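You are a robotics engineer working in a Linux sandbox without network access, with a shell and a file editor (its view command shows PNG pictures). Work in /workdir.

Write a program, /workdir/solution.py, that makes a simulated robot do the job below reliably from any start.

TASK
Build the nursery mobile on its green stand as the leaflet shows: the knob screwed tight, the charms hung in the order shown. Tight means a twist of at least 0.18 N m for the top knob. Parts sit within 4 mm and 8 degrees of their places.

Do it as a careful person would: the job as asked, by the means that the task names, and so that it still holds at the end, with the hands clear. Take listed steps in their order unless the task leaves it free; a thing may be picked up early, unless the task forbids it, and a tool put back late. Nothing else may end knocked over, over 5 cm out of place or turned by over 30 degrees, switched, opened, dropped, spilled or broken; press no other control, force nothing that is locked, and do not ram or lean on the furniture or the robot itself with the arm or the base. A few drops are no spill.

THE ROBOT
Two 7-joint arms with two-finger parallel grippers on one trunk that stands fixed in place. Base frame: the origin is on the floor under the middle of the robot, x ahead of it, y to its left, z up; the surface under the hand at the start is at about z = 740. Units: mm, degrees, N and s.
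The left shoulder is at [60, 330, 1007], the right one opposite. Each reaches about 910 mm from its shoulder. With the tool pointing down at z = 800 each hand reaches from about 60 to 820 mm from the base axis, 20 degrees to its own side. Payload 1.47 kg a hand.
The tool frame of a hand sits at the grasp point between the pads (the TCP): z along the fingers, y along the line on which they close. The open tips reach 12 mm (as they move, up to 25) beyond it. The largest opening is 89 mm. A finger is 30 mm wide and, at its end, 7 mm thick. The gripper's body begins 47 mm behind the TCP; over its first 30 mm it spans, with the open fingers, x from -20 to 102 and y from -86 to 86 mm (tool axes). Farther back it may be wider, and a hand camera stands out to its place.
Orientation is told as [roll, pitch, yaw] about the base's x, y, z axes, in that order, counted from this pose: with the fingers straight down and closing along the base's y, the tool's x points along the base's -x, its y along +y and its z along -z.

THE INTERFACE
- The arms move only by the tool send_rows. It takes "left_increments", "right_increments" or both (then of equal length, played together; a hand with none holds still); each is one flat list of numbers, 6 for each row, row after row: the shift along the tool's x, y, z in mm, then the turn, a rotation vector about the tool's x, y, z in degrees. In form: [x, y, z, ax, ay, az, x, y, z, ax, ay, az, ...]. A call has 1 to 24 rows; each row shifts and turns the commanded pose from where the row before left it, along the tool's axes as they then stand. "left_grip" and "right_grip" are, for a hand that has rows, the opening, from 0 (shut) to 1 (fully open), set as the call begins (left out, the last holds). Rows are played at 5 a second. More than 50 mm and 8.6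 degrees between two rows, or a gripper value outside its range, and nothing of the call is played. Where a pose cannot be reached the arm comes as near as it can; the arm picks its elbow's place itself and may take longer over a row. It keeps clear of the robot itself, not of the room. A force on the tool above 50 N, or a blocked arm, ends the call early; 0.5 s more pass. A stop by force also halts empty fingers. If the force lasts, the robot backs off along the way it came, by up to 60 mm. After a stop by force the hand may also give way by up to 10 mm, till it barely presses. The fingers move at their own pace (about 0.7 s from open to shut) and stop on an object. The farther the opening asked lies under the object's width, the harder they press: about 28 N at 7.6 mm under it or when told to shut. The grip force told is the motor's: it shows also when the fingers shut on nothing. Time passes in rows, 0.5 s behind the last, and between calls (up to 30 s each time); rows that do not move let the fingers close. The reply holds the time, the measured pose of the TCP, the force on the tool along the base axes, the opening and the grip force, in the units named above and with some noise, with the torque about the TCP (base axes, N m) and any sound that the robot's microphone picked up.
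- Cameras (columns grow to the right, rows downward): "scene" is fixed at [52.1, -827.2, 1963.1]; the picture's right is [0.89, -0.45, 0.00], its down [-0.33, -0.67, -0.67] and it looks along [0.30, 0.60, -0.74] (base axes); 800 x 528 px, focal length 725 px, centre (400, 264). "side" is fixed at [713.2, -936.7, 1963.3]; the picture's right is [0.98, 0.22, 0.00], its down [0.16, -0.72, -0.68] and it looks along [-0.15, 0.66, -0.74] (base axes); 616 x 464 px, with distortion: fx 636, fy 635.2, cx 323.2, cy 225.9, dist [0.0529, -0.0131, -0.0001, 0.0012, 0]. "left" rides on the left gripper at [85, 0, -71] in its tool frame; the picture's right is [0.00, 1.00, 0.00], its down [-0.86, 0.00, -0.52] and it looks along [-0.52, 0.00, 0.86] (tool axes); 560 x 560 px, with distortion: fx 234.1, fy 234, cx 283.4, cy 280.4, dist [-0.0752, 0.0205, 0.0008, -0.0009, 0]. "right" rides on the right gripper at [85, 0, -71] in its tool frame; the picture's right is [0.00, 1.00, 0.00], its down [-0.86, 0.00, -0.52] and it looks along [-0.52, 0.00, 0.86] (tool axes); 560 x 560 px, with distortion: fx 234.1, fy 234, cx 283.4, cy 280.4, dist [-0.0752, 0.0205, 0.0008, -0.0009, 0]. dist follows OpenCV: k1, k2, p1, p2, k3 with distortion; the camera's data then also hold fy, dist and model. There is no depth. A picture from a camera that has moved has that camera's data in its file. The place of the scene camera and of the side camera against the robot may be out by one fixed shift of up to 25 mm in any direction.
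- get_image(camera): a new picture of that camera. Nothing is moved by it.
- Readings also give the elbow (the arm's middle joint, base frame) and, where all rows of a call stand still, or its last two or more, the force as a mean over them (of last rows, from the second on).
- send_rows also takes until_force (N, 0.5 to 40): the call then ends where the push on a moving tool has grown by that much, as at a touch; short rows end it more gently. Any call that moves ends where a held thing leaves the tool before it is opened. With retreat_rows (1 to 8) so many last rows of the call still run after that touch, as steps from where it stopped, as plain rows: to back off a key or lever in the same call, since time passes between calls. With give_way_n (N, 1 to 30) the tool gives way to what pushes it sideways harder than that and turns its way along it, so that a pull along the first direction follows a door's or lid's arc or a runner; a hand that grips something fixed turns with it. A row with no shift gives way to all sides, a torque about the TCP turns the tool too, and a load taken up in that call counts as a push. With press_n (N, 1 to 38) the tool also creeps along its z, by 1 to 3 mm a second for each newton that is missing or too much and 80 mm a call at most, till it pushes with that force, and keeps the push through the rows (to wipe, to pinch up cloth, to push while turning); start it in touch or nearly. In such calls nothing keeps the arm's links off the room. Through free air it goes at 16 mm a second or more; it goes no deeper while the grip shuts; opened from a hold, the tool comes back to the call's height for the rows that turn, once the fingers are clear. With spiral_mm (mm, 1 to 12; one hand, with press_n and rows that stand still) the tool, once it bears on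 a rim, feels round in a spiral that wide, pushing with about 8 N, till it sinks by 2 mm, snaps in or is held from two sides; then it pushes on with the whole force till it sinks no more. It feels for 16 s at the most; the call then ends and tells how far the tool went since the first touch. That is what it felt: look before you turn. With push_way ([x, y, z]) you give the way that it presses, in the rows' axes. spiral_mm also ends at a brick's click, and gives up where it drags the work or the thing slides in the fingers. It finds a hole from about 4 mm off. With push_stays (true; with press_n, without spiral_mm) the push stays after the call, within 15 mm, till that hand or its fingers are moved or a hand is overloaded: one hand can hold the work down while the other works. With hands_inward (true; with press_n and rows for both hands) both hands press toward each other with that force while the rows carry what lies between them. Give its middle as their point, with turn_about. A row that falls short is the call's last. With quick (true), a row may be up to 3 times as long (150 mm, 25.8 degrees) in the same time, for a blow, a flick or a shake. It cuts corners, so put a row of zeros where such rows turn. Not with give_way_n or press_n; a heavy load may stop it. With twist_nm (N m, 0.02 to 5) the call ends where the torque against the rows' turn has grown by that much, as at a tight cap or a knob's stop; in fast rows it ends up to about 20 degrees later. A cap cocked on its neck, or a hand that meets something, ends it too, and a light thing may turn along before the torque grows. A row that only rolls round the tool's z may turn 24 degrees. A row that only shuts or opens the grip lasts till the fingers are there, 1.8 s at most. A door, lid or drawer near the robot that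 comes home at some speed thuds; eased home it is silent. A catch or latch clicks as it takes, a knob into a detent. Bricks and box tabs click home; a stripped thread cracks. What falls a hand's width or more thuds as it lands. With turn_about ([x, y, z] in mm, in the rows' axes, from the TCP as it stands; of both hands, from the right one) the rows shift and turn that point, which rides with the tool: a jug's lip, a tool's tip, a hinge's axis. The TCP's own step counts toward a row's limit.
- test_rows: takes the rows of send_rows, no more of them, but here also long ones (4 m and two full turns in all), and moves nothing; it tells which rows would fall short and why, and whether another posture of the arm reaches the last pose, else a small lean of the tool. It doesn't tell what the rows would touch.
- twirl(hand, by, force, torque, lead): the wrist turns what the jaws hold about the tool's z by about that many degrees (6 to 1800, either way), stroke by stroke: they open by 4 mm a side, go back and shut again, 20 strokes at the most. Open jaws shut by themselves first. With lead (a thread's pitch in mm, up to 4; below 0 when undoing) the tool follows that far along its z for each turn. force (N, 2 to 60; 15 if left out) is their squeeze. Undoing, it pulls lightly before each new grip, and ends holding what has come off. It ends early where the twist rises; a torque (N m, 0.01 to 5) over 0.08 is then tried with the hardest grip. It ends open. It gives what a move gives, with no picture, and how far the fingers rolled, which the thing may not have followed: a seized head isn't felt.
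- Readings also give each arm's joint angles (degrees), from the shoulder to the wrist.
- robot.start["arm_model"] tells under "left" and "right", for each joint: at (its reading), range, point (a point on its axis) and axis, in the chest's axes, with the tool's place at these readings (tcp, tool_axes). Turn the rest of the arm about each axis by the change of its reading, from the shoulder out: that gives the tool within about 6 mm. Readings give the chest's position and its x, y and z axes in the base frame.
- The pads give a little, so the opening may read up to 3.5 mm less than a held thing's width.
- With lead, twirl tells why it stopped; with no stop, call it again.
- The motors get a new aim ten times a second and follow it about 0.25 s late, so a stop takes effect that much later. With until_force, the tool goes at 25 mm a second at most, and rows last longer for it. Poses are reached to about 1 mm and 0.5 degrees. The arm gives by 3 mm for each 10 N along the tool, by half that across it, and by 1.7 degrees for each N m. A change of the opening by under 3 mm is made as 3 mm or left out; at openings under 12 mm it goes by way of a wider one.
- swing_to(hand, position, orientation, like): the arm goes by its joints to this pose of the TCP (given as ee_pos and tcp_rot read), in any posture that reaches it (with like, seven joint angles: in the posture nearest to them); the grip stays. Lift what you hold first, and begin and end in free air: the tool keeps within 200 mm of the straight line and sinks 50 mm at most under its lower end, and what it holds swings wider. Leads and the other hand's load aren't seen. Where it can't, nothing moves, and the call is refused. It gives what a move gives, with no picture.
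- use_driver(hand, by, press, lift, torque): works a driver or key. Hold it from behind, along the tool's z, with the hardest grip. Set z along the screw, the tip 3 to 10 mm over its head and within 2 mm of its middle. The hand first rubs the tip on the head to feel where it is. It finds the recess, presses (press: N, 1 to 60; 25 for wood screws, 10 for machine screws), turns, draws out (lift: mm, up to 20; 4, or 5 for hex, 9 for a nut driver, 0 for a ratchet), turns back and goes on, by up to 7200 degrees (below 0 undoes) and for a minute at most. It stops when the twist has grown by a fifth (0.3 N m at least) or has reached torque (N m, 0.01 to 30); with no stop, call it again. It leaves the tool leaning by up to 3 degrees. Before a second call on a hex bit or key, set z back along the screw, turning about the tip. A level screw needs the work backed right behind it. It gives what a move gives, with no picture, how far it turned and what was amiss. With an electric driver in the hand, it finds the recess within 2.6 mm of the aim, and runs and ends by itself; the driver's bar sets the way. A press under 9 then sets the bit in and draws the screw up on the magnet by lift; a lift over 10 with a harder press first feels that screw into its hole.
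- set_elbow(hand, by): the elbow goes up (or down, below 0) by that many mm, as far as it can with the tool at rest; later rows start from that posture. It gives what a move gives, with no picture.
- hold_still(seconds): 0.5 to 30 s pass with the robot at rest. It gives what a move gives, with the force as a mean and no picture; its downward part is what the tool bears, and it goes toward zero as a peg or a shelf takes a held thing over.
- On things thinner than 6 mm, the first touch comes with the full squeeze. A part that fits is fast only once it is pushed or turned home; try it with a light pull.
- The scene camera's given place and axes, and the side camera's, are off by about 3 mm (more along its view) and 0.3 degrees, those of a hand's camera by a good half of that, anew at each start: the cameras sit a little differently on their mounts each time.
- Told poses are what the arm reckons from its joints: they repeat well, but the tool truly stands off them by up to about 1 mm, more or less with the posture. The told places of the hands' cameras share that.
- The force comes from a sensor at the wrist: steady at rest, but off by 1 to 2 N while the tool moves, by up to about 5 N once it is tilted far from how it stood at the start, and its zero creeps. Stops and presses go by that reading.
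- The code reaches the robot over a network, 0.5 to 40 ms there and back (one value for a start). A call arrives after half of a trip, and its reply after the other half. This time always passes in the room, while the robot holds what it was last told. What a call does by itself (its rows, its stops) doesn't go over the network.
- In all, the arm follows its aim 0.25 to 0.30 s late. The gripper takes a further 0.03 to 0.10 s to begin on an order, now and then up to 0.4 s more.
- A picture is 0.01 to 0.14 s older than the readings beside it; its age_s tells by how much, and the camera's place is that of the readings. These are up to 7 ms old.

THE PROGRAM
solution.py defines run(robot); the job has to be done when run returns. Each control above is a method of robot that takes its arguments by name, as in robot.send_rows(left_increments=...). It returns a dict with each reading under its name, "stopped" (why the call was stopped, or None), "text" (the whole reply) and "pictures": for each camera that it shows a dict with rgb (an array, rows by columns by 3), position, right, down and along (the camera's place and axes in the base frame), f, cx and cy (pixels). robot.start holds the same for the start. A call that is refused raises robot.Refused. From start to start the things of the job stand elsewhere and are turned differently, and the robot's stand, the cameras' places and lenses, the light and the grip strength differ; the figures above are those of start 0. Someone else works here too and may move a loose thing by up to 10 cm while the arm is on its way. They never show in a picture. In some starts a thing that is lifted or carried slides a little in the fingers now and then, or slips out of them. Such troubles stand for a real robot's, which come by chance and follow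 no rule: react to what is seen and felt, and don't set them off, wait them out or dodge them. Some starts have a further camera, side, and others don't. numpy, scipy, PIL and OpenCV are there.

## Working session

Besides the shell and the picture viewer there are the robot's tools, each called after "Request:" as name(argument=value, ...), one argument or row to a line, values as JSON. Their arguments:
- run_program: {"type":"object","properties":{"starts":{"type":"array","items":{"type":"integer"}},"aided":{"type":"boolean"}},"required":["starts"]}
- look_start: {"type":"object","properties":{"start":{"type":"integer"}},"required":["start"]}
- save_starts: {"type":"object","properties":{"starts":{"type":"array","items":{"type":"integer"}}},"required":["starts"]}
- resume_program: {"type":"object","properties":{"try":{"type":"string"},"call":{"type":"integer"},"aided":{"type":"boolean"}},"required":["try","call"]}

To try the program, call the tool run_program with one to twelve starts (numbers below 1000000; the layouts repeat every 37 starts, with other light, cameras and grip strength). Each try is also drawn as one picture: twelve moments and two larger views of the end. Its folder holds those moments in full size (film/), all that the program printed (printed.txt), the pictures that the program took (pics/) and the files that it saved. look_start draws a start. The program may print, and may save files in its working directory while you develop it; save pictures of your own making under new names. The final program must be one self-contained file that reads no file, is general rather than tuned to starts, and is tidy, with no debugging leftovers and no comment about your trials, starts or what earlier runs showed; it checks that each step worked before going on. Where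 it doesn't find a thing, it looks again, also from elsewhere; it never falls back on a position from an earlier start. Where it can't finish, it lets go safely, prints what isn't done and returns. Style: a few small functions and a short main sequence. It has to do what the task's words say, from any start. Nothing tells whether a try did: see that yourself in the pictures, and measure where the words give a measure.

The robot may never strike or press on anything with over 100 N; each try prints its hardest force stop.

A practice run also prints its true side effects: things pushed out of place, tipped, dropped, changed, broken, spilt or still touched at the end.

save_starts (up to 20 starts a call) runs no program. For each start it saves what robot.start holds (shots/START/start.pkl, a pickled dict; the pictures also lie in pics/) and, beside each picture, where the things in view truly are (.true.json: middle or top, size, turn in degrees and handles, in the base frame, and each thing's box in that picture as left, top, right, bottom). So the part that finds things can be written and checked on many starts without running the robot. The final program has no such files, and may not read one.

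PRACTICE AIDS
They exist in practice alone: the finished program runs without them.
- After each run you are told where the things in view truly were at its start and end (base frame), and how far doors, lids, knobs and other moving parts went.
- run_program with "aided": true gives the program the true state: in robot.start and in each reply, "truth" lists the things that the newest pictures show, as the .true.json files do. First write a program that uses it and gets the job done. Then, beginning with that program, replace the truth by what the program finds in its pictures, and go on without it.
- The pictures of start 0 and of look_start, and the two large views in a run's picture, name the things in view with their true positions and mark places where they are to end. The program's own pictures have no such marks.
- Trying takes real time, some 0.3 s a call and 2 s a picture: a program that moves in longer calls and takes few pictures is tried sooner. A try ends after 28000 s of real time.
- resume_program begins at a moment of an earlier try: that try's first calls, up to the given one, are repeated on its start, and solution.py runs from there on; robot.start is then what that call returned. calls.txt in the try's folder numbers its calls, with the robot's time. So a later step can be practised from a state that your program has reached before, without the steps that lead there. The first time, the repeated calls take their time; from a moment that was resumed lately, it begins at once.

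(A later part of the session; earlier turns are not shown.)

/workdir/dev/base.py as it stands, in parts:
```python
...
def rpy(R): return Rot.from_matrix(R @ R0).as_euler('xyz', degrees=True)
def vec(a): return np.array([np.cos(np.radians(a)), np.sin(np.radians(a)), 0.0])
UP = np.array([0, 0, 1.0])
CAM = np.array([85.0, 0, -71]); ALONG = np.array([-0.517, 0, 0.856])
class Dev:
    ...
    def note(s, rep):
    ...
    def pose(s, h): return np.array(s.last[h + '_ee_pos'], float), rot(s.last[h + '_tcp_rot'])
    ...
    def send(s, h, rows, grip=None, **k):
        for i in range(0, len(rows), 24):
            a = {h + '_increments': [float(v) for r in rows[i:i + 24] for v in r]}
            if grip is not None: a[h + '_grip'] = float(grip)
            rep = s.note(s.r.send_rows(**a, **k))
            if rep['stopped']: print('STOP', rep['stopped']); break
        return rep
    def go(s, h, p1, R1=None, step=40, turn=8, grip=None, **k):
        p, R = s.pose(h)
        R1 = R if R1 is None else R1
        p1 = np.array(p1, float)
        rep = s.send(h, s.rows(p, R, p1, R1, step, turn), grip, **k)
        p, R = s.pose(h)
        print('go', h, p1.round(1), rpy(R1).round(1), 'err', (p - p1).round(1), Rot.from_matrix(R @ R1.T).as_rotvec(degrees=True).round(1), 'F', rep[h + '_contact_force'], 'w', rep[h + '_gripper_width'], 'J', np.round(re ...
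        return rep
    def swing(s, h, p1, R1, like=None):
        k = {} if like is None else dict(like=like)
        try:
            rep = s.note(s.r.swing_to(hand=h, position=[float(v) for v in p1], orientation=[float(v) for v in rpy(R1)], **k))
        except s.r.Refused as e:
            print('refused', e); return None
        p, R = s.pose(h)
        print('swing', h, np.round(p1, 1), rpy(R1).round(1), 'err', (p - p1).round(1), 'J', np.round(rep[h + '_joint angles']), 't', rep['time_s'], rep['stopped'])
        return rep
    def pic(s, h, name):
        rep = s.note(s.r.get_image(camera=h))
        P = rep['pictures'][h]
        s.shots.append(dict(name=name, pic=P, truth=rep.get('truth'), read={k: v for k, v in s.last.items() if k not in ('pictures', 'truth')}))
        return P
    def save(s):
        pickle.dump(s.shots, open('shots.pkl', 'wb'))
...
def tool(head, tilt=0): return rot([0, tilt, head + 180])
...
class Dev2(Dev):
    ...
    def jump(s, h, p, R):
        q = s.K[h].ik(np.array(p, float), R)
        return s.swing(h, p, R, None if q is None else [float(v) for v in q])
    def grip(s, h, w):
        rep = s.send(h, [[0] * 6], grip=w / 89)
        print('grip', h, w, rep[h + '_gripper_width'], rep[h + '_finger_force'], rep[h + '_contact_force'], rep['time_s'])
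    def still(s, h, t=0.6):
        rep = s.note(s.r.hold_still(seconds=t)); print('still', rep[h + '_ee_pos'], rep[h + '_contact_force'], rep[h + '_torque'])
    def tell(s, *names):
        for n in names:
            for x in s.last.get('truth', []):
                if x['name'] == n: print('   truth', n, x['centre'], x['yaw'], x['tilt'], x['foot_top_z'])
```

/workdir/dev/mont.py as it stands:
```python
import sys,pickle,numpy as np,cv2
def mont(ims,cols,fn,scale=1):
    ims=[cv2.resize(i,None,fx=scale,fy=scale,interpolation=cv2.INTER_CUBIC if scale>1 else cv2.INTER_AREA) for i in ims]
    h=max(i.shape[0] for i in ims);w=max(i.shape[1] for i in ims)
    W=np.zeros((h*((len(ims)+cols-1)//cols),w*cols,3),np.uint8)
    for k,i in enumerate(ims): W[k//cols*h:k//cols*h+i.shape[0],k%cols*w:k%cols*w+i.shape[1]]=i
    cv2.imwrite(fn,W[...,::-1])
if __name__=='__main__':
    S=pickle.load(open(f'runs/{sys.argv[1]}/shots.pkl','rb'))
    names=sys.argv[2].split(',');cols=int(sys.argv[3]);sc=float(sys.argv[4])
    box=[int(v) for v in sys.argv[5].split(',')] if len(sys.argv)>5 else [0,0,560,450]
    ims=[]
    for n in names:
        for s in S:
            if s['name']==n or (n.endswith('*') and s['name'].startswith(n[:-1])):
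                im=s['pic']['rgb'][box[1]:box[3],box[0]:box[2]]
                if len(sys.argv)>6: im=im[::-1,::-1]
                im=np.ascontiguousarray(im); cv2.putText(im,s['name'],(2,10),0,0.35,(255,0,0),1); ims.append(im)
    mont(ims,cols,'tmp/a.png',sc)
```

View /workdir/tmp/a.png

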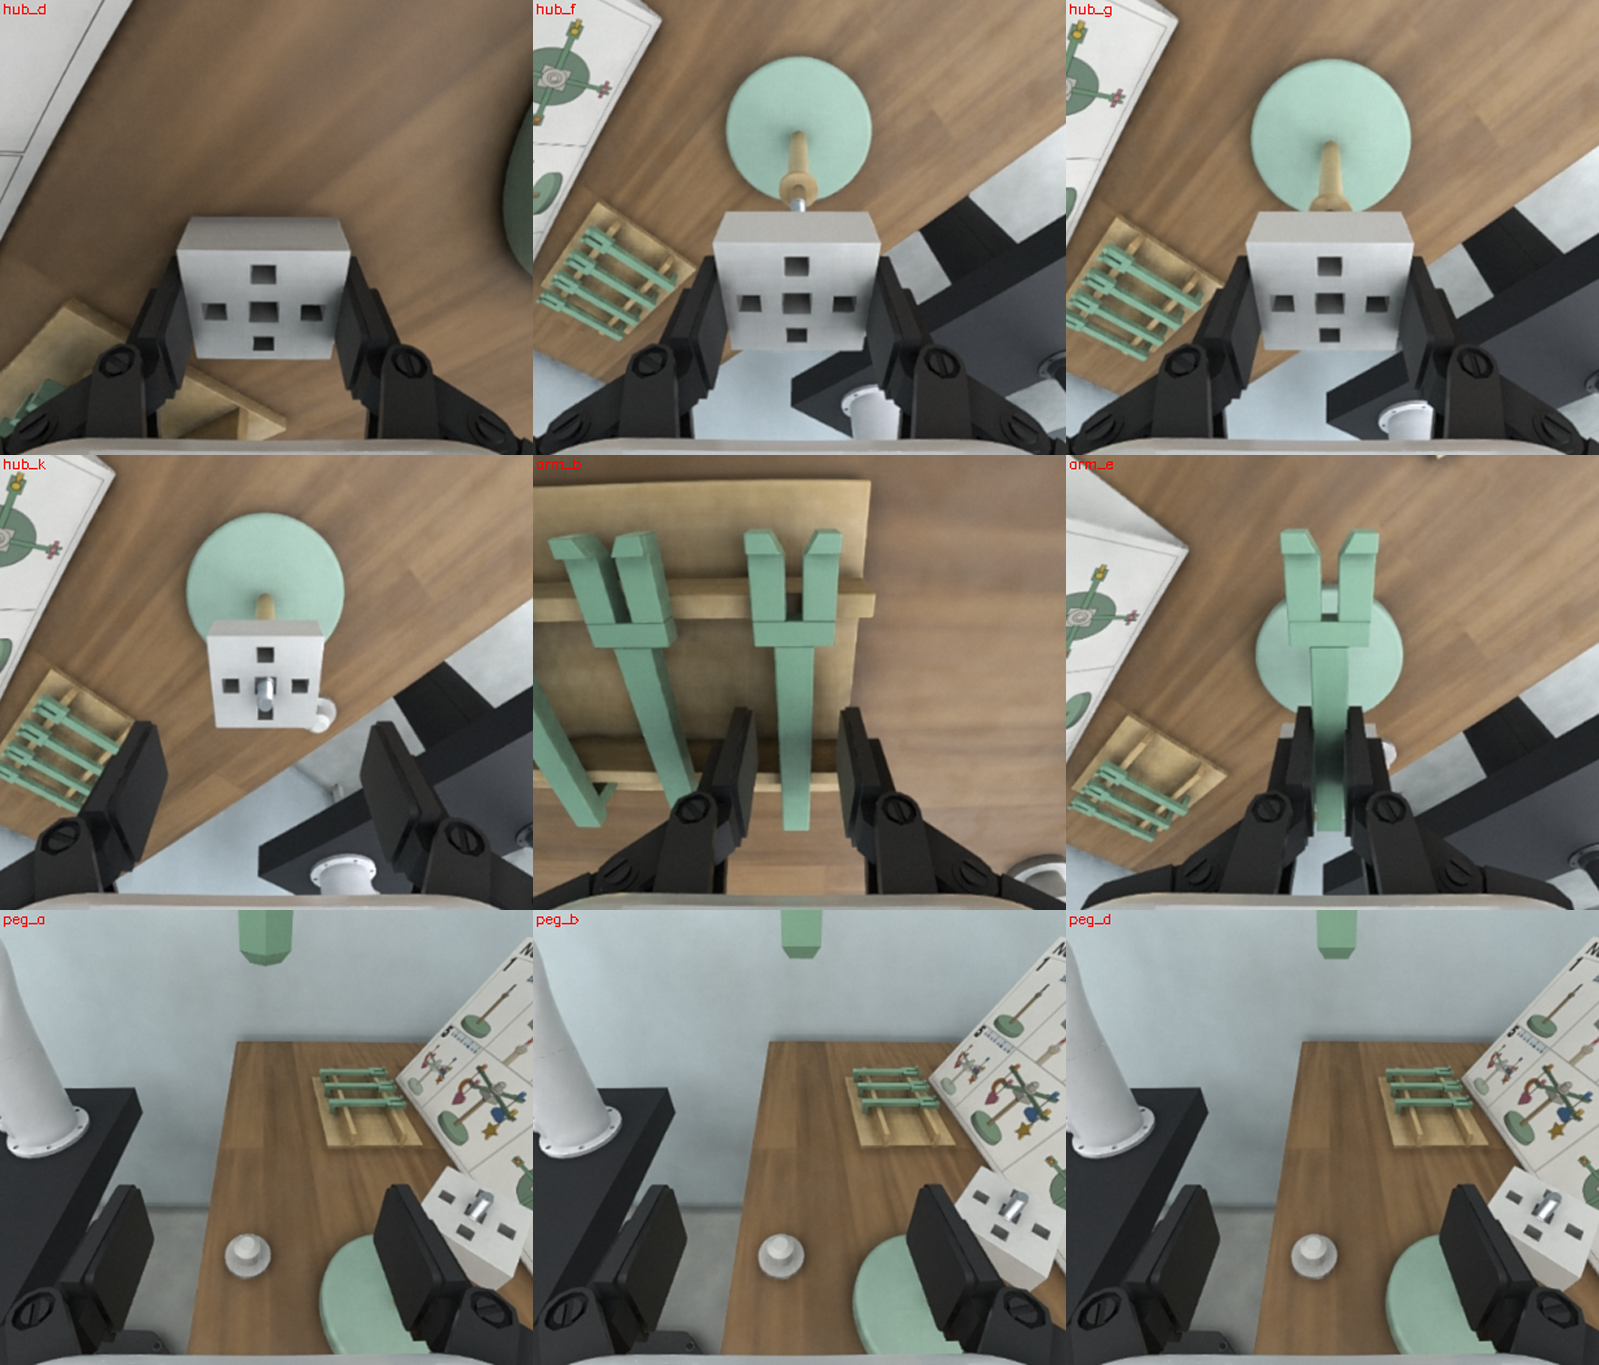

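```bash
cd /workdir; python3 dev/mont.py 005_start12 peg_a,peg_b,peg_c,peg_d 2 1.6 60,0,560,200
```

```text
(no output)
```

View /workdir/tmp/a.png

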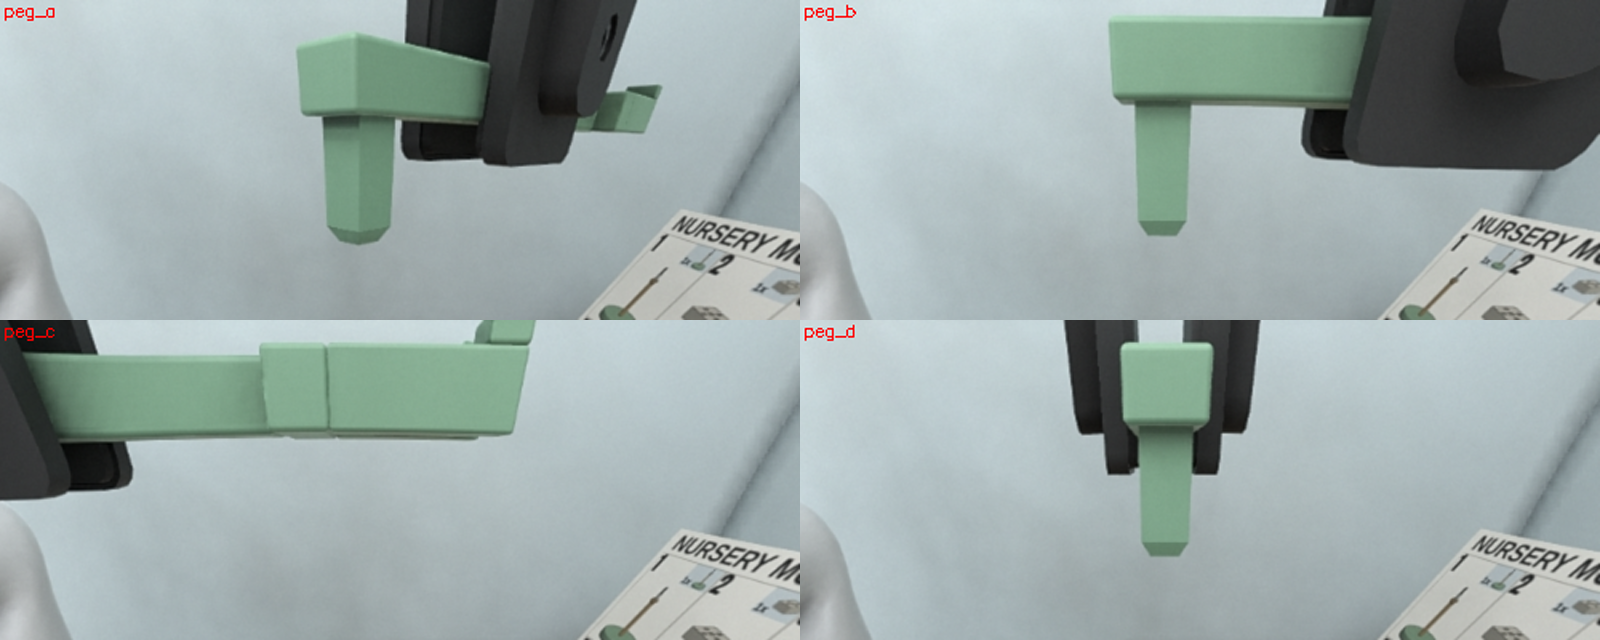

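```bash
cd /workdir; cat > dev/vis0.py <<'E'
exec(open('/workdir/dev/base.py').read())
from scipy.optimize import least_squares
from scipy.ndimage import map_coordinates
np.set_printoptions(suppress=True,precision=2,linewidth=200)
class View:
    def __init__(s, P, shift=(0,0,0)):
        s.rgb = P['rgb']; s.R = Rot.from_matrix(np.array([P['right'], P['down'], P['along']])).as_matrix()
        s.t = np.array(P['position'], float); s.f = np.array([P['f'], P.get('fy', P['f'])]); s.c = np.array([P['cx'], P['cy']]); s.d = np.array(P.get('dist', np.zeros(5)), float)
        M = Rot.from_matrix(np.array([[0,1,0],[-.856,0,-.517],[-.517,0,.856]])).as_matrix()
        s.Rt = s.R.T @ M; s.pt = s.t - s.Rt @ CAM
        s.t = s.t + s.Rt @ np.array(shift,float)
        s.img = s.rgb.astype(np.float32)
    def project(s, X):
        q = (np.asarray(X,float) - s.t) @ s.R.T; x = q[..., 0] / q[..., 2]; y = q[..., 1] / q[..., 2]; r = x * x + y * y; k1, k2, p1, p2, k3 = s.d
        g = 1 + r * (k1 + r * (k2 + r * k3))
        return np.stack([x * g + 2 * p1 * x * y + p2 * (r + 2 * x * x), y * g + p1 * (r + 2 * y * y) + 2 * p2 * x * y], -1) * s.f + s.c
    def ray(s, uv):
        K = np.array([[s.f[0], 0, s.c[0]], [0, s.f[1], s.c[1]], [0, 0, 1]])
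        n = cv2.undistortPointsIter(np.array(uv, float).reshape(-1, 1, 2), K, s.d, None, None, (3, 30, 1e-4)).reshape(-1, 2)
        return np.c_[n, np.ones(len(n))] @ s.R
    def on(s, uv, z):
        d = s.ray(uv); return s.t + d * ((z - s.t[2]) / d[:, 2])[:, None]
    def plane(s, o, a, b, ra, rb, k):
        A, B = np.meshgrid(np.arange(ra[0], ra[1], 1 / k), np.arange(rb[1], rb[0], -1 / k))
        uv = s.project(np.array(o) + A[..., None] * a + B[..., None] * b).astype(np.float32)
        im = cv2.remap(s.rgb, uv[..., 0], uv[..., 1], cv2.INTER_CUBIC)
        for x in range(int(np.ceil(ra[0]/5))*5, ra[1], 5):
            u=int((x-ra[0])*k); cv2.line(im,(u,0),(u,10 if x%10==0 else 5),(255,0,0),1)
            if x%10==0: cv2.putText(im,str(x),(u-8,22),0,0.35,(255,0,0),1)
        for y in range(int(np.ceil(rb[0]/5))*5, rb[1], 5):
            u=int((rb[1]-y)*k); cv2.line(im,(0,u),(10 if y%10==0 else 5,u),(255,0,0),1)
            if y%10==0: cv2.putText(im,str(y),(12,u+4),0,0.35,(255,0,0),1)
        return im
def load(run):
    return {s['name']: s for s in pickle.load(open(f'/workdir/runs/{run}/shots.pkl', 'rb'))}
def stack(ims,fn,vert=True):
    if vert:
        w=max(i.shape[1] for i in ims); W=np.vstack([np.pad(i,((0,3),(0,w-i.shape[1]),(0,0))) for i in ims])
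    else:
        w=max(i.shape[0] for i in ims); W=np.hstack([np.pad(i,((0,w-i.shape[0]),(0,3),(0,0))) for i in ims])
    if fn: cv2.imwrite(fn,W[...,::-1])
    return W
E
cat > tmp/t.py <<'E'
exec(open('dev/vis0.py').read())
A=load('004_start3');B=load('005_start12')
X=np.array([1.,0,0]);Y=np.array([0,1.,0])
v=View(B['arm_b']['pic']); a=v.plane([591,315,778],X,Y,(-70,70),(-20,20),10)
v=View(A['stud2']['pic']); b=v.plane([682,9,0],Y,UP,(-25,25),(865,935),8)
v=View(A['charm1']['pic']); c=v.plane([681,-308,0],vec(-120),UP,(-100,160),(765,890),5)
v=View(A['charm4']['pic']); d=v.plane([616,-422,0],vec(-30),UP,(-30,40),(830,900),8)
v=View(A['knob']['pic']); e=v.plane([421,46,745],X,Y,(-28,28),(-30,30),5);f=v.plane([421,46,771],X,Y,(-28,28),(-20,20),5)
stack([a,c,stack([b,d,stack([e,f],None)],None,False)],'tmp/a.png')
E
python3 tmp/t.py
```

```text
(no output)
```

View /workdir/tmp/a.png

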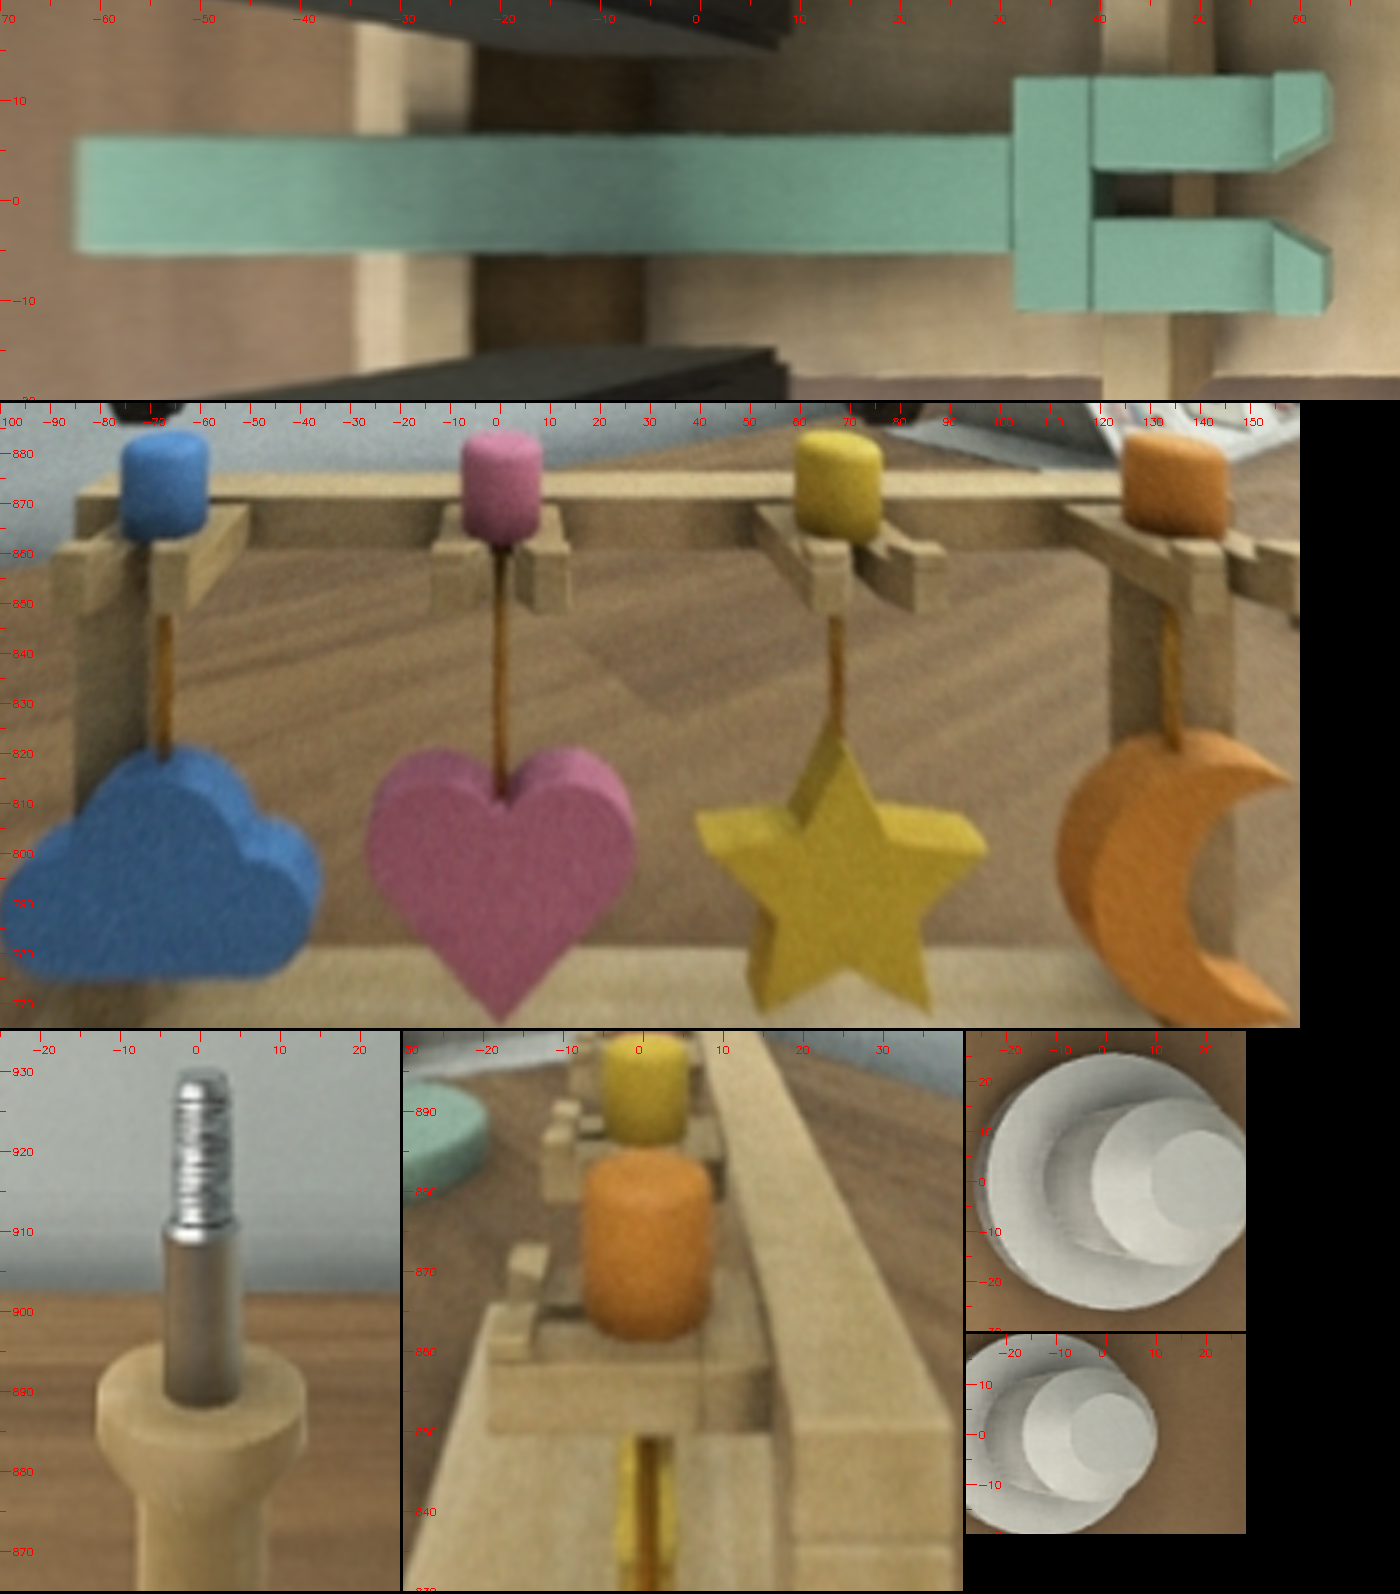

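```bash
cd /workdir; python3 - <<'E'
s=open('dev/base.py').read()
s=s.replace("""        print('go', h, p1.round(1), rpy(R1).round(1), 'err', (p - p1).round(1), Rot.from_matrix(R @ R1.T).as_rotvec(degrees=True).round(1), 'F', rep[h + '_contact_force'], 'w', rep[h + '_gripper_width'], 'J', np.round(rep[h + '_joint angles']), 't', rep['time_s'])""",
"""        if k or rep['stopped'] or np.abs(p - p1).max() > 2: print('go', h, p1.round(1), 'err', (p - p1).round(1), 'F', rep[h + '_contact_force'], 'J', np.round(rep[h + '_joint angles']), 't', rep['time_s'])""")
s=s.replace("print('STOP', rep['stopped'])","print('STOP', rep['stopped'][:110])")
s=s.replace("if x['name'] == n: print","if x['name'] == n and (n != 'mobile arm' or x['centre'][2] > 780): print")
s+='''    def say(s, rep):
        print('  |', ' | '.join(l for l in rep['text'].split('\\n') if not l.startswith(('right_', 'chest', 'left_elbow', 'left_joint', 'left joints', 'left_tcp'))))
    def settle(s, h, p, R):
        for i in range(3):
            s.go(h, p, R)
            if np.abs(s.pose(h)[0] - p).max() < 0.35: break
np.set_printoptions(suppress=True, precision=1)
'''
open('dev/base.py','w').write(s)
E
cat > dev/e3.py <<'E'
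START = 13
def run(robot):
    d = Dev2(robot); T = d.T; L = 'left'; Rr = 'right'
    Z = lambda p, z: np.array([p[0], p[1], z], float)
    try:
        d.jump(L, [480, 300, 1050], tool(0)); d.jump(Rr, [480, -350, 1050], tool(0))
        st = Z(T['mobile stand']['centre'], 0); R = tool(-23, 30); g = Z(st, 868) - 12 * R[:, 2]
        d.go(L, Z(g - 80 * R[:, 2], 1000), R, grip=.6); d.go(L, g - 80 * R[:, 2], R); d.go(L, g, R); d.pic(L, 'post'); d.still(L); d.grip(L, 0)
        d.go(L, g + [0, 0, 15]); d.still(L); d.tell('mobile stand')
        new = np.array([640, 130, 0]); g = g + new - st
        d.go(L, g + [0, 0, 15], step=25); d.go(L, g - [0, 0, 3], step=3, until_force=8); d.grip(L, 50); d.go(L, g - 80 * R[:, 2]); d.pic(L, 'post2'); d.tell('mobile stand')
        d.go(L, Z(g - 80 * R[:, 2], 1000))
        st = Z(T['mobile stand']['centre'], 0)
        hb = np.array(T['mobile hub']['centre']); H = T['mobile hub']['yaw']
        d.go(L, Z(hb, 1000), tool(H), grip=1); d.go(L, Z(hb, 768.5)); d.grip(L, 0); d.go(L, Z(hb, 1000))
        F = 0
        d.go(L, Z(st, 980), tool(F)); d.settle(L, Z(st, 965), tool(F)); d.go(L, Z(st, 905), step=4, until_force=4)
        d.say(d.send(L, [[0] * 6] * 5, press_n=8, spiral_mm=3)); d.grip(L, 80); d.go(L, Z(st, 980)); d.pic(L, 'hub'); d.tell('mobile hub', 'mobile stand')
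        arms = sorted([x for x in robot.start['truth'] if x['name'] == 'mobile arm'], key=lambda x: x['centre'][1])
        for k, a in enumerate(arms):
            c = np.array(a['centre']); H = a['yaw']; g = c - 15 * vec(H)
            d.go(L, Z(g, 1010), tool(H), grip=34 / 89); d.go(L, Z(g, 830)); d.settle(L, Z(g, 791), tool(H)); d.grip(L, 0); d.go(L, Z(g, 1010))
            A = T['mobile hub']['yaw']; want = F + [0, 90, -90, -180][k]; A = want + (A - want + 45) % 90 - 45
            hc = Z(T['mobile hub']['centre'], 0)
            g = hc + vec(A) * (18 + 41.5)
            d.go(L, Z(g, 1010), tool((A + H) / 2)); d.go(L, Z(g, 980), tool(A)); d.settle(L, Z(g, 956), tool(A)); d.pic(L, 'arm%d_a' % k); d.tell('mobile arm')
            d.go(L, Z(g, 930), step=3, until_force=4); d.tell('mobile arm')
            d.say(d.send(L, [[0] * 6] * 5, press_n=8, spiral_mm=3)); d.pic(L, 'arm%d_b' % k)
            d.grip(L, 34); d.go(L, Z(g, 1010)); d.pic(L, 'arm%d_c' % k); d.tell('mobile hub', 'mobile stand', 'mobile arm')
            d.go(L, Z(g, 1010), tool((A + H) / 2))
        kn = np.array(T['top knob']['centre'])
        d.go(L, Z(kn, 1010), tool(0), grip=.6); d.go(L, Z(kn, 830)); d.settle(L, Z(kn, 773), tool(0)); d.pic(L, 'knob_a'); d.grip(L, 0); d.go(L, Z(kn, 1010)); d.pic(L, 'knob_b'); d.tell('top knob')
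        st = Z(T['mobile stand']['centre'], 0)
        d.go(L, Z(st, 1000), tool(0)); d.pic(L, 'knob_c'); d.settle(L, Z(st, 968), tool(0)); d.pic(L, 'knob_d'); d.tell('top knob')
        d.go(L, Z(st, 945), step=2, until_force=4); d.pic(L, 'knob_e'); d.tell('top knob')
    finally:
        d.save()
E
cat dev/base.py dev/e3.py > solution.py
```

```text
(no output)
```

Request:
run_program(
  starts=[13],
  aided=true,
)

```text
start 13: the program ran to its end; ended at 227 s after 123 calls; force stops 0; side effects: mobile knob is still touched; picture: runs/006_start13/film.png
truly, at the start (base frame, mm): mobile stand middle [777.0, 22.0, 835.0], turned 149.0 degrees; mobile hub middle [533.0, 23.0, 751.0], turned -54.0 degrees; mobile arm middle [777.0, 350.0, 766.0], turned -27.0 degrees; mobile arm middle [755.0, 305.0, 766.0], turned -27.0 degrees; mobile arm middle [732.0, 260.0, 766.0], turned -27.0 degrees; mobile arm middle [710.0, 216.0, 766.0], turned -27.0 degrees; star charm middle [539.0, -325.0, 828.0], turned -90.0 degrees; cloud charm middle [539.0, -193.0, 832.0], turned -90.0 degrees; moon charm middle [539.0, -390.0, 827.0], turned -90.0 degrees; heart charm middle [539.0, -259.0, 827.0], turned -90.0 degrees; top knob middle [515.0, 311.0, 756.0], turned -58.0 degrees; charm stand middle [529.0, -292.0, 804.0], turned -180.0 degrees
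truly, at the end (base frame, mm): mobile stand middle [638.0, 132.0, 835.0], turned 148.0 degrees; mobile hub middle [637.0, 132.0, 901.0], turned -6.0 degrees; mobile arm middle [563.0, 140.0, 906.0], turned 174.0 degrees; mobile arm middle [629.0, 58.0, 906.0], turned -96.0 degrees; mobile arm middle [645.0, 206.0, 906.0], turned 84.0 degrees; mobile arm middle [711.0, 124.0, 906.0], turned -6.0 degrees; star charm middle [539.0, -325.0, 828.0], turned -90.0 degrees; cloud charm middle [539.0, -193.0, 832.0], turned -90.0 degrees; moon charm middle [539.0, -390.0, 827.0], turned -90.0 degrees; heart charm middle [539.0, -259.0, 827.0], turned -90.0 degrees; top knob middle [637.0, 132.0, 943.0], turned -54.0 degrees; parts board middle [744.0, 282.0, 755.0], turned -117.0 degrees; charm stand middle [529.0, -292.0, 804.0], turned -180.0 degrees; nursery mobile leaflet middle [1010.0, 247.0, 873.0], turned -87.0 degrees
-0.1] J [ -2.  91.   1.  -3.  -1.  92. -29.] t 192.3
go left [763.6 356.8 791. ] err [2.3 0.2 0.4] F [0.0, 0.3, -0.2] J [ -2.  92.   1.  -4.  -1.  92. -29.] t 193.2
grip left 0 12.1 27.5 [0.1, 0.3, 0.2] 194.4
go left [ 763.6  356.8 1010. ] err [ -3.5  -0.4 -73.1] F [-0.1, 0.2, -0.8] J [ -2.  64.   1.  23.  -1.  93. -29.] t 196.1
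   truth mobile arm [564.0, 138.0, 931.0] 176.0 0 [916.0, 945.0]
   truth mobile arm [632.0, 57.0, 907.0] -94.0 3 [889.0, 924.0]
   truth mobile arm [641.0, 206.0, 906.0] 86.0 3 [889.0, 924.0]
   truth mobile arm [711.0, 127.0, 906.0] -4.0 3 [888.0, 924.0]
STOP stopped in row 4 (left hand): the force on the tool changed by as much as was asked; the commanded pose now li
go left [577.6 136.2 930. ] err [-0.2 -0.4 20. ] F [-0.4, 0.3, -0.1] J [  -4.   18.   28.   99.  -10.   65. -157.] t 205.0
   truth mobile arm [564.0, 138.0, 925.0] 176.0 0 [911.0, 940.0]
   truth mobile arm [632.0, 57.0, 906.0] -94.0 3 [889.0, 924.0]
   truth mobile arm [642.0, 206.0, 906.0] 86.0 3 [889.0, 924.0]
   truth mobile arm [712.0, 126.0, 906.0] -4.0 3 [889.0, 924.0]
STOP stopped in row 5 (left hand): it sank and bears again, or is held from two sides; the commanded pose is now th
  | time_s: 208.8 | left_ee_pos: [574.7, 136.7, 930.9] | left_contact_force: [0.0, 0.3, 0.9] | left_mean force: [-1.86, 0.28, 3.43] | left_torque: [-0.09, 0.03, -0.01] | left_gripper_width: 12.1 | left_finger_force: 28.1 | the left tool went since the first touch: [-2.4, 1.0, -18.9] | stopped in row 5 (left hand): it sank and bears again, or is held from two sides; the commanded pose is now the measured one
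grip left 34 33.7 0.1 [0.0, 0.6, 0.2] 209.9
   truth mobile hub [637.0, 132.0, 901.0] -7.0 0 [890.0, 912.0]
   truth mobile stand [637.0, 132.0, 835.0] 148.0 0 [740.0, 929.0]
   truth mobile arm [563.0, 141.0, 906.0] 173.0 3 [889.0, 924.0]
   truth mobile arm [628.0, 58.0, 906.0] -97.0 3 [889.0, 924.0]
   truth mobile arm [646.0, 206.0, 906.0] 83.0 3 [889.0, 924.0]
   truth mobile arm [711.0, 122.0, 906.0] -7.0 3 [889.0, 924.0]
grip left 0 27.9 27.4 [-0.3, 0.1, 0.4] 220.3
   truth top knob [516.0, 312.0, 993.0] -58.0 0 [977.0, 1008.0]
   truth top knob [638.0, 133.0, 951.0] -59.0 0 [935.0, 966.0]
STOP stopped in row 5 (left hand): the force on the tool changed by as much as was asked; the commanded pose now li
go left [637. 132. 945.] err [ 0.6 -0.8 15.6] F [1.5, -0.8, -1.2] J [ 9. 29. 13. 80. -7. 72. 22.] t 227.1
   truth top knob [637.0, 132.0, 943.0] -54.0 0 [928.0, 959.0]
```

```bash
cd /workdir; cut -c1-330 runs/006_start13/printed.txt | head -56 | grep -v '^STOP'; tail -3 runs/006_start13/calls.txt; python3 dev/mont.py 006_start13 post,arm0_c,arm3_c,knob_a,knob_c,knob_e 3 1.2 60,60,500,460
```

```text
swing left [ 480  300 1050] [  0.   0. 180.] err [-0.4  0.3 -0.2] J [  8. -11.  -4. 115.  -1.  76.   5.] t 3.5 None
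swing right [ 480 -350 1050] [  0.   0. 180.] err [ 0.  -0.1  0.6] J [  1. -12.  -3. 115.  -0.  76.  -2.] t 7.0 None
still [771.2, 24.2, 878.7] [-0.2, 0.9, 0.1] [-0.09, -0.01, -0.05]
grip left 0 25.3 27.4 [-0.8, -1.0, 1.2] 15.5
go left [771.5  24.3 893.4] err [  0.2   4.  -10.8] F [-0.5, 1.0, -13.0] J [18. 48.  7. 72. -9. 31.  6.] t 16.2
still [770.9, 26.0, 888.7] [-0.2, 0.7, -12.7] [-0.03, 0.07, -0.04]
   truth mobile stand [777.0, 24.0, 845.0] 149.0 0 [750.0, 940.0]
go left [634.5 132.3 875.4] err [ 0.7 -0.   3.9] F [0.8, 1.1, -10.5] J [  7.  18.  12. 122.  -4.  10.  -2.] t 22.2
grip left 50 49.5 0.1 [0.2, 0.8, 0.1] 23.9
   truth mobile stand [641.0, 130.0, 835.0] 149.0 0 [740.0, 929.0]
grip left 0 56.1 28.3 [-0.2, 0.1, 0.0] 31.3
go left [641. 130. 905.] err [-0.3 -0.1 32.4] F [0.2, -0.3, -0.5] J [11. 30. 10. 81. -6. 69. 22.] t 39.7
  | time_s: 58.2 | left_ee_pos: [639.3, 128.7, 913.8] | left_contact_force: [-0.8, -3.0, 7.6] | left_mean force: [-0.62, -0.96, 6.87] | left_torque: [0.0, -0.06, -0.03] | left_gripper_width: 56.1 | left_finger_force: 28.1 | the left tool went since the first touch: [-1.4, -1.3, -3.9]
grip left 80 79.6 0.1 [0.2, 0.0, -0.1] 60.0
go left [641. 130. 980.] err [-1.7  0.9 -6.3] F [0.1, 0.3, 0.4] J [12. 29. 10. 77. -5. 74. 21.] t 61.1
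   truth mobile hub [640.0, 130.0, 901.0] 0.0 0 [890.0, 912.0]
   truth mobile stand [640.0, 129.0, 835.0] 148.0 0 [740.0, 929.0]
go left [696.6 222.8 830. ] err [0.3 2.2 0.5] F [0.2, 0.1, 0.5] J [  2.  43.  11.  79.  -8.  59. -13.] t 64.0
grip left 0 12.1 27.5 [0.1, 0.2, 0.2] 68.8
   truth mobile arm [714.0, 132.0, 931.0] 0.0 0 [916.0, 945.0]
go left [699.5 130.  930. ] err [ 0.2 -0.4  3.5] F [-0.2, 0.4, 0.6] J [14. 45.  7. 58. -5. 78. 20.] t 79.2
   truth mobile arm [715.0, 131.0, 908.0] 0.0 0 [894.0, 923.0]
  | time_s: 96.3 | left_ee_pos: [699.2, 130.2, 928.1] | left_contact_force: [-6.0, -2.8, 8.4] | left_mean force: [-1.6, -0.5, 7.77] | left_torque: [-0.06, 0.2, 0.19] | left_gripper_width: 12.1 | left_finger_force: 27.6 | the left tool went since the first touch: [-0.2, 0.2, -5.3]
grip left 34 33.7 0.1 [0.0, 0.4, -0.1] 98.2
go left [ 699.5  130.  1010. ] err [ 1.7  5.3 -5.8] F [0.0, 0.3, 0.5] J [ 15.  58.   6.  23.  -5. 101.  15.] t 99.5
   truth mobile hub [634.0, 132.0, 902.0] -3.0 2 [889.0, 914.0]
   truth mobile stand [634.0, 132.0, 835.0] 147.0 0 [740.0, 929.0]
   truth mobile arm [709.0, 129.0, 904.0] -3.0 5 [884.0, 924.0]
grip left 0 12.1 27.8 [-0.1, 0.4, -0.1] 108.3
   truth mobile arm [638.0, 207.0, 931.0] 87.0 0 [917.0, 946.0]
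   truth mobile arm [709.0, 129.0, 904.0] -3.0 5 [884.0, 924.0]
go left [637.1 191.4 930. ] err [-0.2  0.2  2.3] F [-0.4, 0.4, 0.6] J [20. 26. -8. 89.  4. 66. 98.] t 120.7
   truth mobile arm [638.0, 207.0, 908.0] 87.0 0 [894.0, 923.0]
   truth mobile arm [709.0, 129.0, 906.0] -3.0 3 [889.0, 924.0]
  | time_s: 137.8 | left_ee_pos: [638.1, 192.3, 927.2] | left_contact_force: [3.9, -5.2, 6.7] | left_mean force: [0.13, -1.83, 7.67] | left_torque: [-0.22, -0.06, 0.2] | left_gripper_width: 12.1 | left_finger_force: 27.9 | the left tool went since the first touch: [0.5, 0.9, -4.7]
grip left 34 33.7 0.0 [0.0, 0.5, 0.1] 139.7
go left [ 637.1  191.4 1010. ] err [-1.6  7.9 -7.8] F [0.0, 0.2, -0.5] J [18. 23. -8. 81.  5. 76. 96.] t 140.8
   truth mobile hub [635.0, 127.0, 902.0] -4.0 4 [888.0, 915.0]
   truth mobile stand [635.0, 127.0, 835.0] 148.0 0 [740.0, 929.0]
   truth mobile arm [641.0, 202.0, 904.0] 86.0 6 [883.0, 925.0]
   truth mobile arm [710.0, 122.0, 904.0] -4.0 6 [883.0, 925.0]
go left [ 741.6  311.8 1010. ] err [-6.7 -7.6  0.4] F [-0.5, 0.1, -0.3] J [  1.  56.   5.  26.  -4.  98. -21.] t 145.1
go left [741.6 311.8 791. ] err [ 0.9 -0.8  2.2] F [0.1, 0.0, 0.1] J [  0.  54.   3.  64.  -3.  62. -24.] t 148.3
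grip left 0 12.1 27.3 [0.2, 0.2, 0.2] 151.6
go left [ 741.6  311.8 1010. ] err [ -0.    1.3 -19. ] F [0.1, 0.1, 0.2] J [  1.  60.   3.  21.  -3.  99. -25.] t 154.1
   truth mobile arm [630.0, 52.0, 932.0] -94.0 1 [917.0, 947.0]
   truth mobile arm [641.0, 202.0, 904.0] 86.0 6 [883.0, 925.0]
   truth mobile arm [710.0, 122.0, 904.0] -4.0 6 [883.0, 925.0]
go left [630.8  67.6 930. ] err [ 0.6 -0.   2.8] F [-0.1, 0.3, 0.8] J [ 13.  34.  17.  77. -10.  71. -64.] t 163.7
   truth mobile arm [631.0, 53.0, 908.0] -94.0 0 [894.0, 923.0]
   truth mobile arm [639.0, 202.0, 906.0] 87.0 3 [889.0, 924.0]
121 225.5 s get_image
122 227.1 s send_rows
123 227.1 s get_image
```

View /workdir/tmp/a.png

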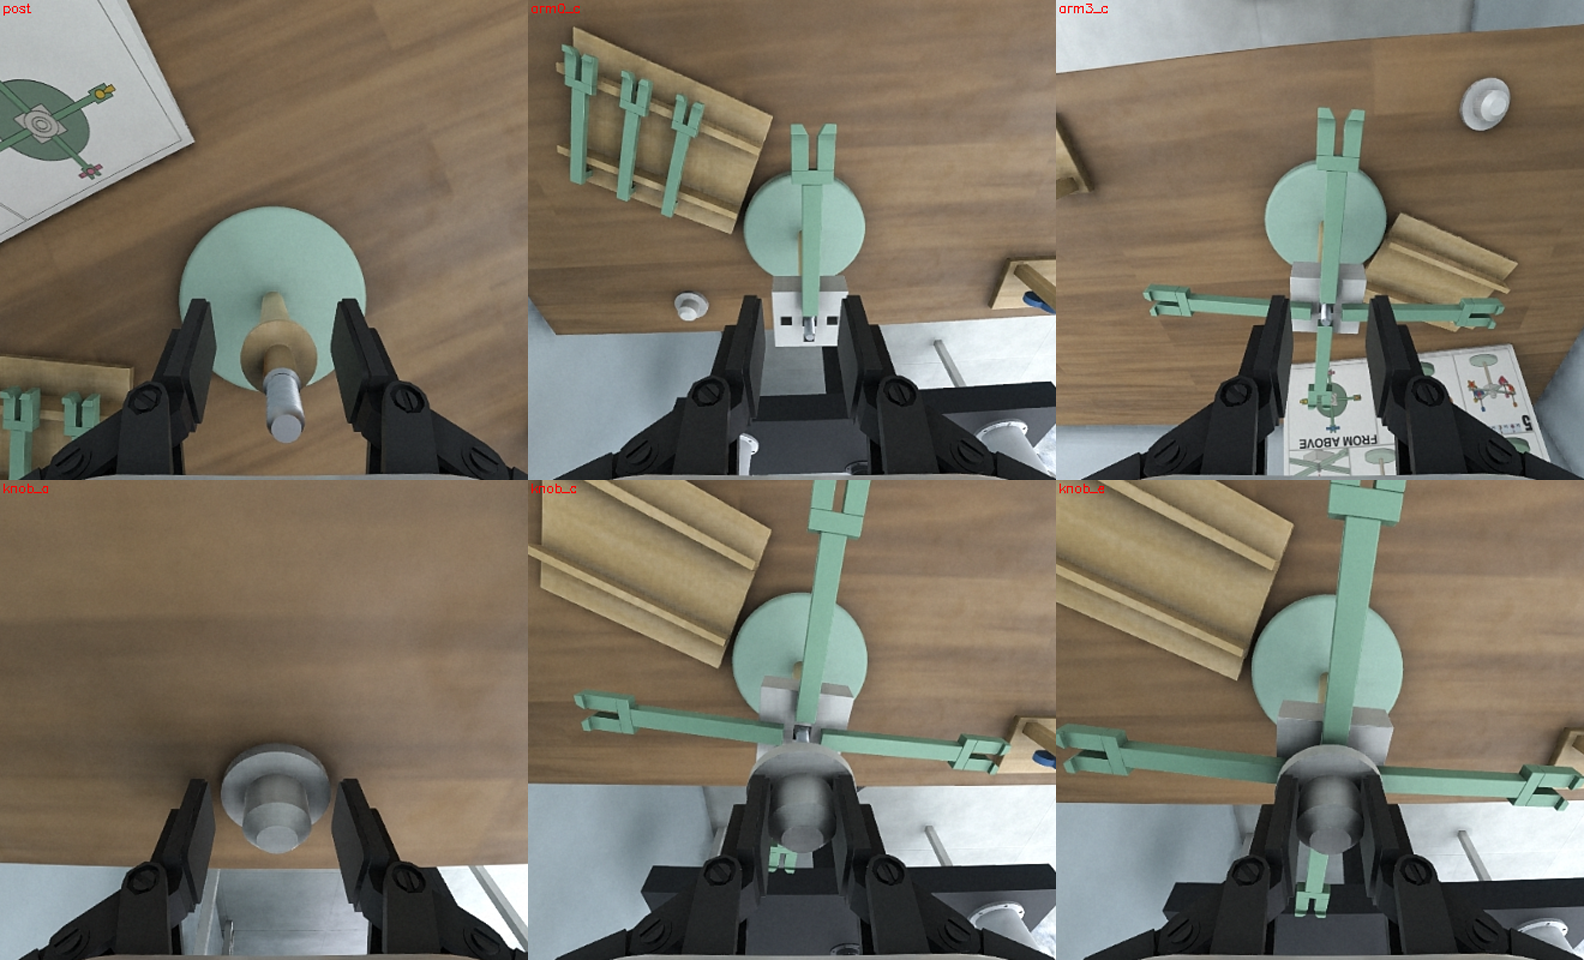

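```bash
cd /workdir; cat > dev/e4.py <<'E'
START = 13
def run(robot):
    print([k for k in robot.start])
    d = Dev2(robot); T = d.T; L = 'left'; Rr = 'right'
    Z = lambda p, z: np.array([p[0], p[1], z], float)
    try:
        d.still(L)
        for i in range(8):
            rep = d.note(robot.twirl(hand=L, by=360, torque=0.25, lead=1.5)); d.say(rep); d.pic(L, 'tw%d' % i); d.tell('top knob', 'mobile hub', 'mobile stand')
            if rep['stopped']: break
    finally:
        d.save()
E
cat dev/base.py dev/e4.py > solution.py
```

```text
(no output)
```

Request:
resume_program(
  try="006_start13",
  call=122,
  aided=true,
)

```text
start 13: the program ran to its end; ended at 405 s after 15 calls; force stops 0; side effects: none; picture: runs/007_start13/film.png
truly, at the start (base frame, mm): mobile stand middle [777.0, 22.0, 835.0], turned 149.0 degrees; mobile hub middle [533.0, 23.0, 751.0], turned -54.0 degrees; mobile arm middle [777.0, 350.0, 766.0], turned -27.0 degrees; mobile arm middle [755.0, 305.0, 766.0], turned -27.0 degrees; mobile arm middle [732.0, 260.0, 766.0], turned -27.0 degrees; mobile arm middle [710.0, 216.0, 766.0], turned -27.0 degrees; star charm middle [539.0, -325.0, 828.0], turned -90.0 degrees; cloud charm middle [539.0, -193.0, 832.0], turned -90.0 degrees; moon charm middle [539.0, -390.0, 827.0], turned -90.0 degrees; heart charm middle [539.0, -259.0, 827.0], turned -90.0 degrees; top knob middle [515.0, 311.0, 756.0], turned -58.0 degrees; charm stand middle [529.0, -292.0, 804.0], turned -180.0 degrees
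truly, at the end (base frame, mm): mobile stand middle [637.0, 132.0, 835.0], turned 146.0 degrees; mobile hub middle [637.0, 132.0, 901.0], turned -8.0 degrees; mobile arm middle [563.0, 141.0, 908.0], turned 173.0 degrees; mobile arm middle [626.0, 58.0, 908.0], turned -98.0 degrees; mobile arm middle [647.0, 206.0, 908.0], turned 82.0 degrees; mobile arm middle [711.0, 123.0, 908.0], turned -7.0 degrees; star charm middle [539.0, -325.0, 828.0], turned -90.0 degrees; cloud charm middle [539.0, -193.0, 832.0], turned -90.0 degrees; moon charm middle [539.0, -390.0, 827.0], turned -90.0 degrees; heart charm middle [539.0, -259.0, 827.0], turned -90.0 degrees; top knob middle [637.0, 132.0, 935.0], turned -137.0 degrees; parts board middle [744.0, 282.0, 755.0], turned -117.0 degrees; charm stand middle [529.0, -292.0, 804.0], turned -180.0 degrees; nursery mobile leaflet middle [1010.0, 247.0, 873.0], turned -87.0 degrees
   truth top knob [637.0, 133.0, 941.0] -54.0 0 [925.0, 956.0]
   truth mobile hub [637.0, 133.0, 901.0] -7.0 0 [890.0, 912.0]
   truth mobile stand [637.0, 133.0, 835.0] 147.0 0 [740.0, 929.0]
  | time_s: 301.2 | left_ee_pos: [636.8, 132.1, 958.4] | left_contact_force: [0.1, 0.2, -0.1] | left_mean force: [-0.06, 0.17, -0.04] | left_torque: [-0.02, 0.02, 0.01] | left_gripper_width: 41.6 | left_finger_force: 0.0 | fingers rolled: 360.0 | strokes: 3
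   truth top knob [637.0, 133.0, 939.0] -52.0 0 [924.0, 955.0]
   truth mobile hub [637.0, 133.0, 901.0] -7.0 0 [890.0, 912.0]
   truth mobile stand [637.0, 133.0, 835.0] 147.0 0 [740.0, 929.0]
  | time_s: 327.7 | left_ee_pos: [636.9, 131.9, 957.6] | left_contact_force: [0.1, 0.3, 0.1] | left_mean force: [0.1, 0.2, 0.09] | left_torque: [-0.06, 0.03, 0.0] | left_gripper_width: 41.6 | left_finger_force: 0.1 | fingers rolled: 360.0 | strokes: 3
   truth top knob [637.0, 133.0, 938.0] -48.0 0 [923.0, 954.0]
   truth mobile hub [637.0, 133.0, 901.0] -7.0 0 [890.0, 912.0]
   truth mobile stand [637.0, 133.0, 835.0] 147.0 0 [740.0, 929.0]
  | time_s: 354.7 | left_ee_pos: [636.7, 132.1, 956.5] | left_contact_force: [-0.1, 0.0, 0.2] | left_mean force: [-0.16, 0.21, 0.21] | left_torque: [-0.01, 0.01, 0.0] | left_gripper_width: 41.6 | left_finger_force: 0.0 | fingers rolled: 360.0 | strokes: 3
   truth top knob [637.0, 133.0, 937.0] -48.0 0 [921.0, 952.0]
   truth mobile hub [637.0, 133.0, 901.0] -7.0 0 [890.0, 912.0]
   truth mobile stand [637.0, 133.0, 835.0] 147.0 0 [740.0, 929.0]
  | time_s: 382.1 | left_ee_pos: [636.8, 131.7, 955.0] | left_contact_force: [0.1, 0.1, 0.1] | left_mean force: [0.1, 0.15, 0.2] | left_torque: [-0.03, 0.04, 0.01] | left_gripper_width: 41.6 | left_finger_force: 0.0 | fingers rolled: 360.0 | strokes: 3
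   truth top knob [637.0, 133.0, 936.0] -48.0 0 [920.0, 951.0]
   truth mobile hub [637.0, 132.0, 901.0] -7.0 0 [890.0, 912.0]
   truth mobile stand [637.0, 133.0, 835.0] 147.0 0 [740.0, 929.0]
  | time_s: 405.0 | left_ee_pos: [636.6, 131.3, 954.3] | left_contact_force: [0.4, 0.4, 0.2] | left_mean force: [0.26, 0.16, 0.1] | left_torque: [-0.06, 0.08, 0.01] | left_gripper_width: 41.6 | left_finger_force: 0.1 | fingers rolled: 87.0 | strokes: 3 | stopped: the twist at the wrist rose to the torque asked for
   truth top knob [637.0, 132.0, 935.0] -137.0 0 [920.0, 951.0]
   truth mobile hub [637.0, 132.0, 901.0] -8.0 0 [890.0, 912.0]
   truth mobile stand [637.0, 132.0, 835.0] 146.0 0 [740.0, 929.0]
```

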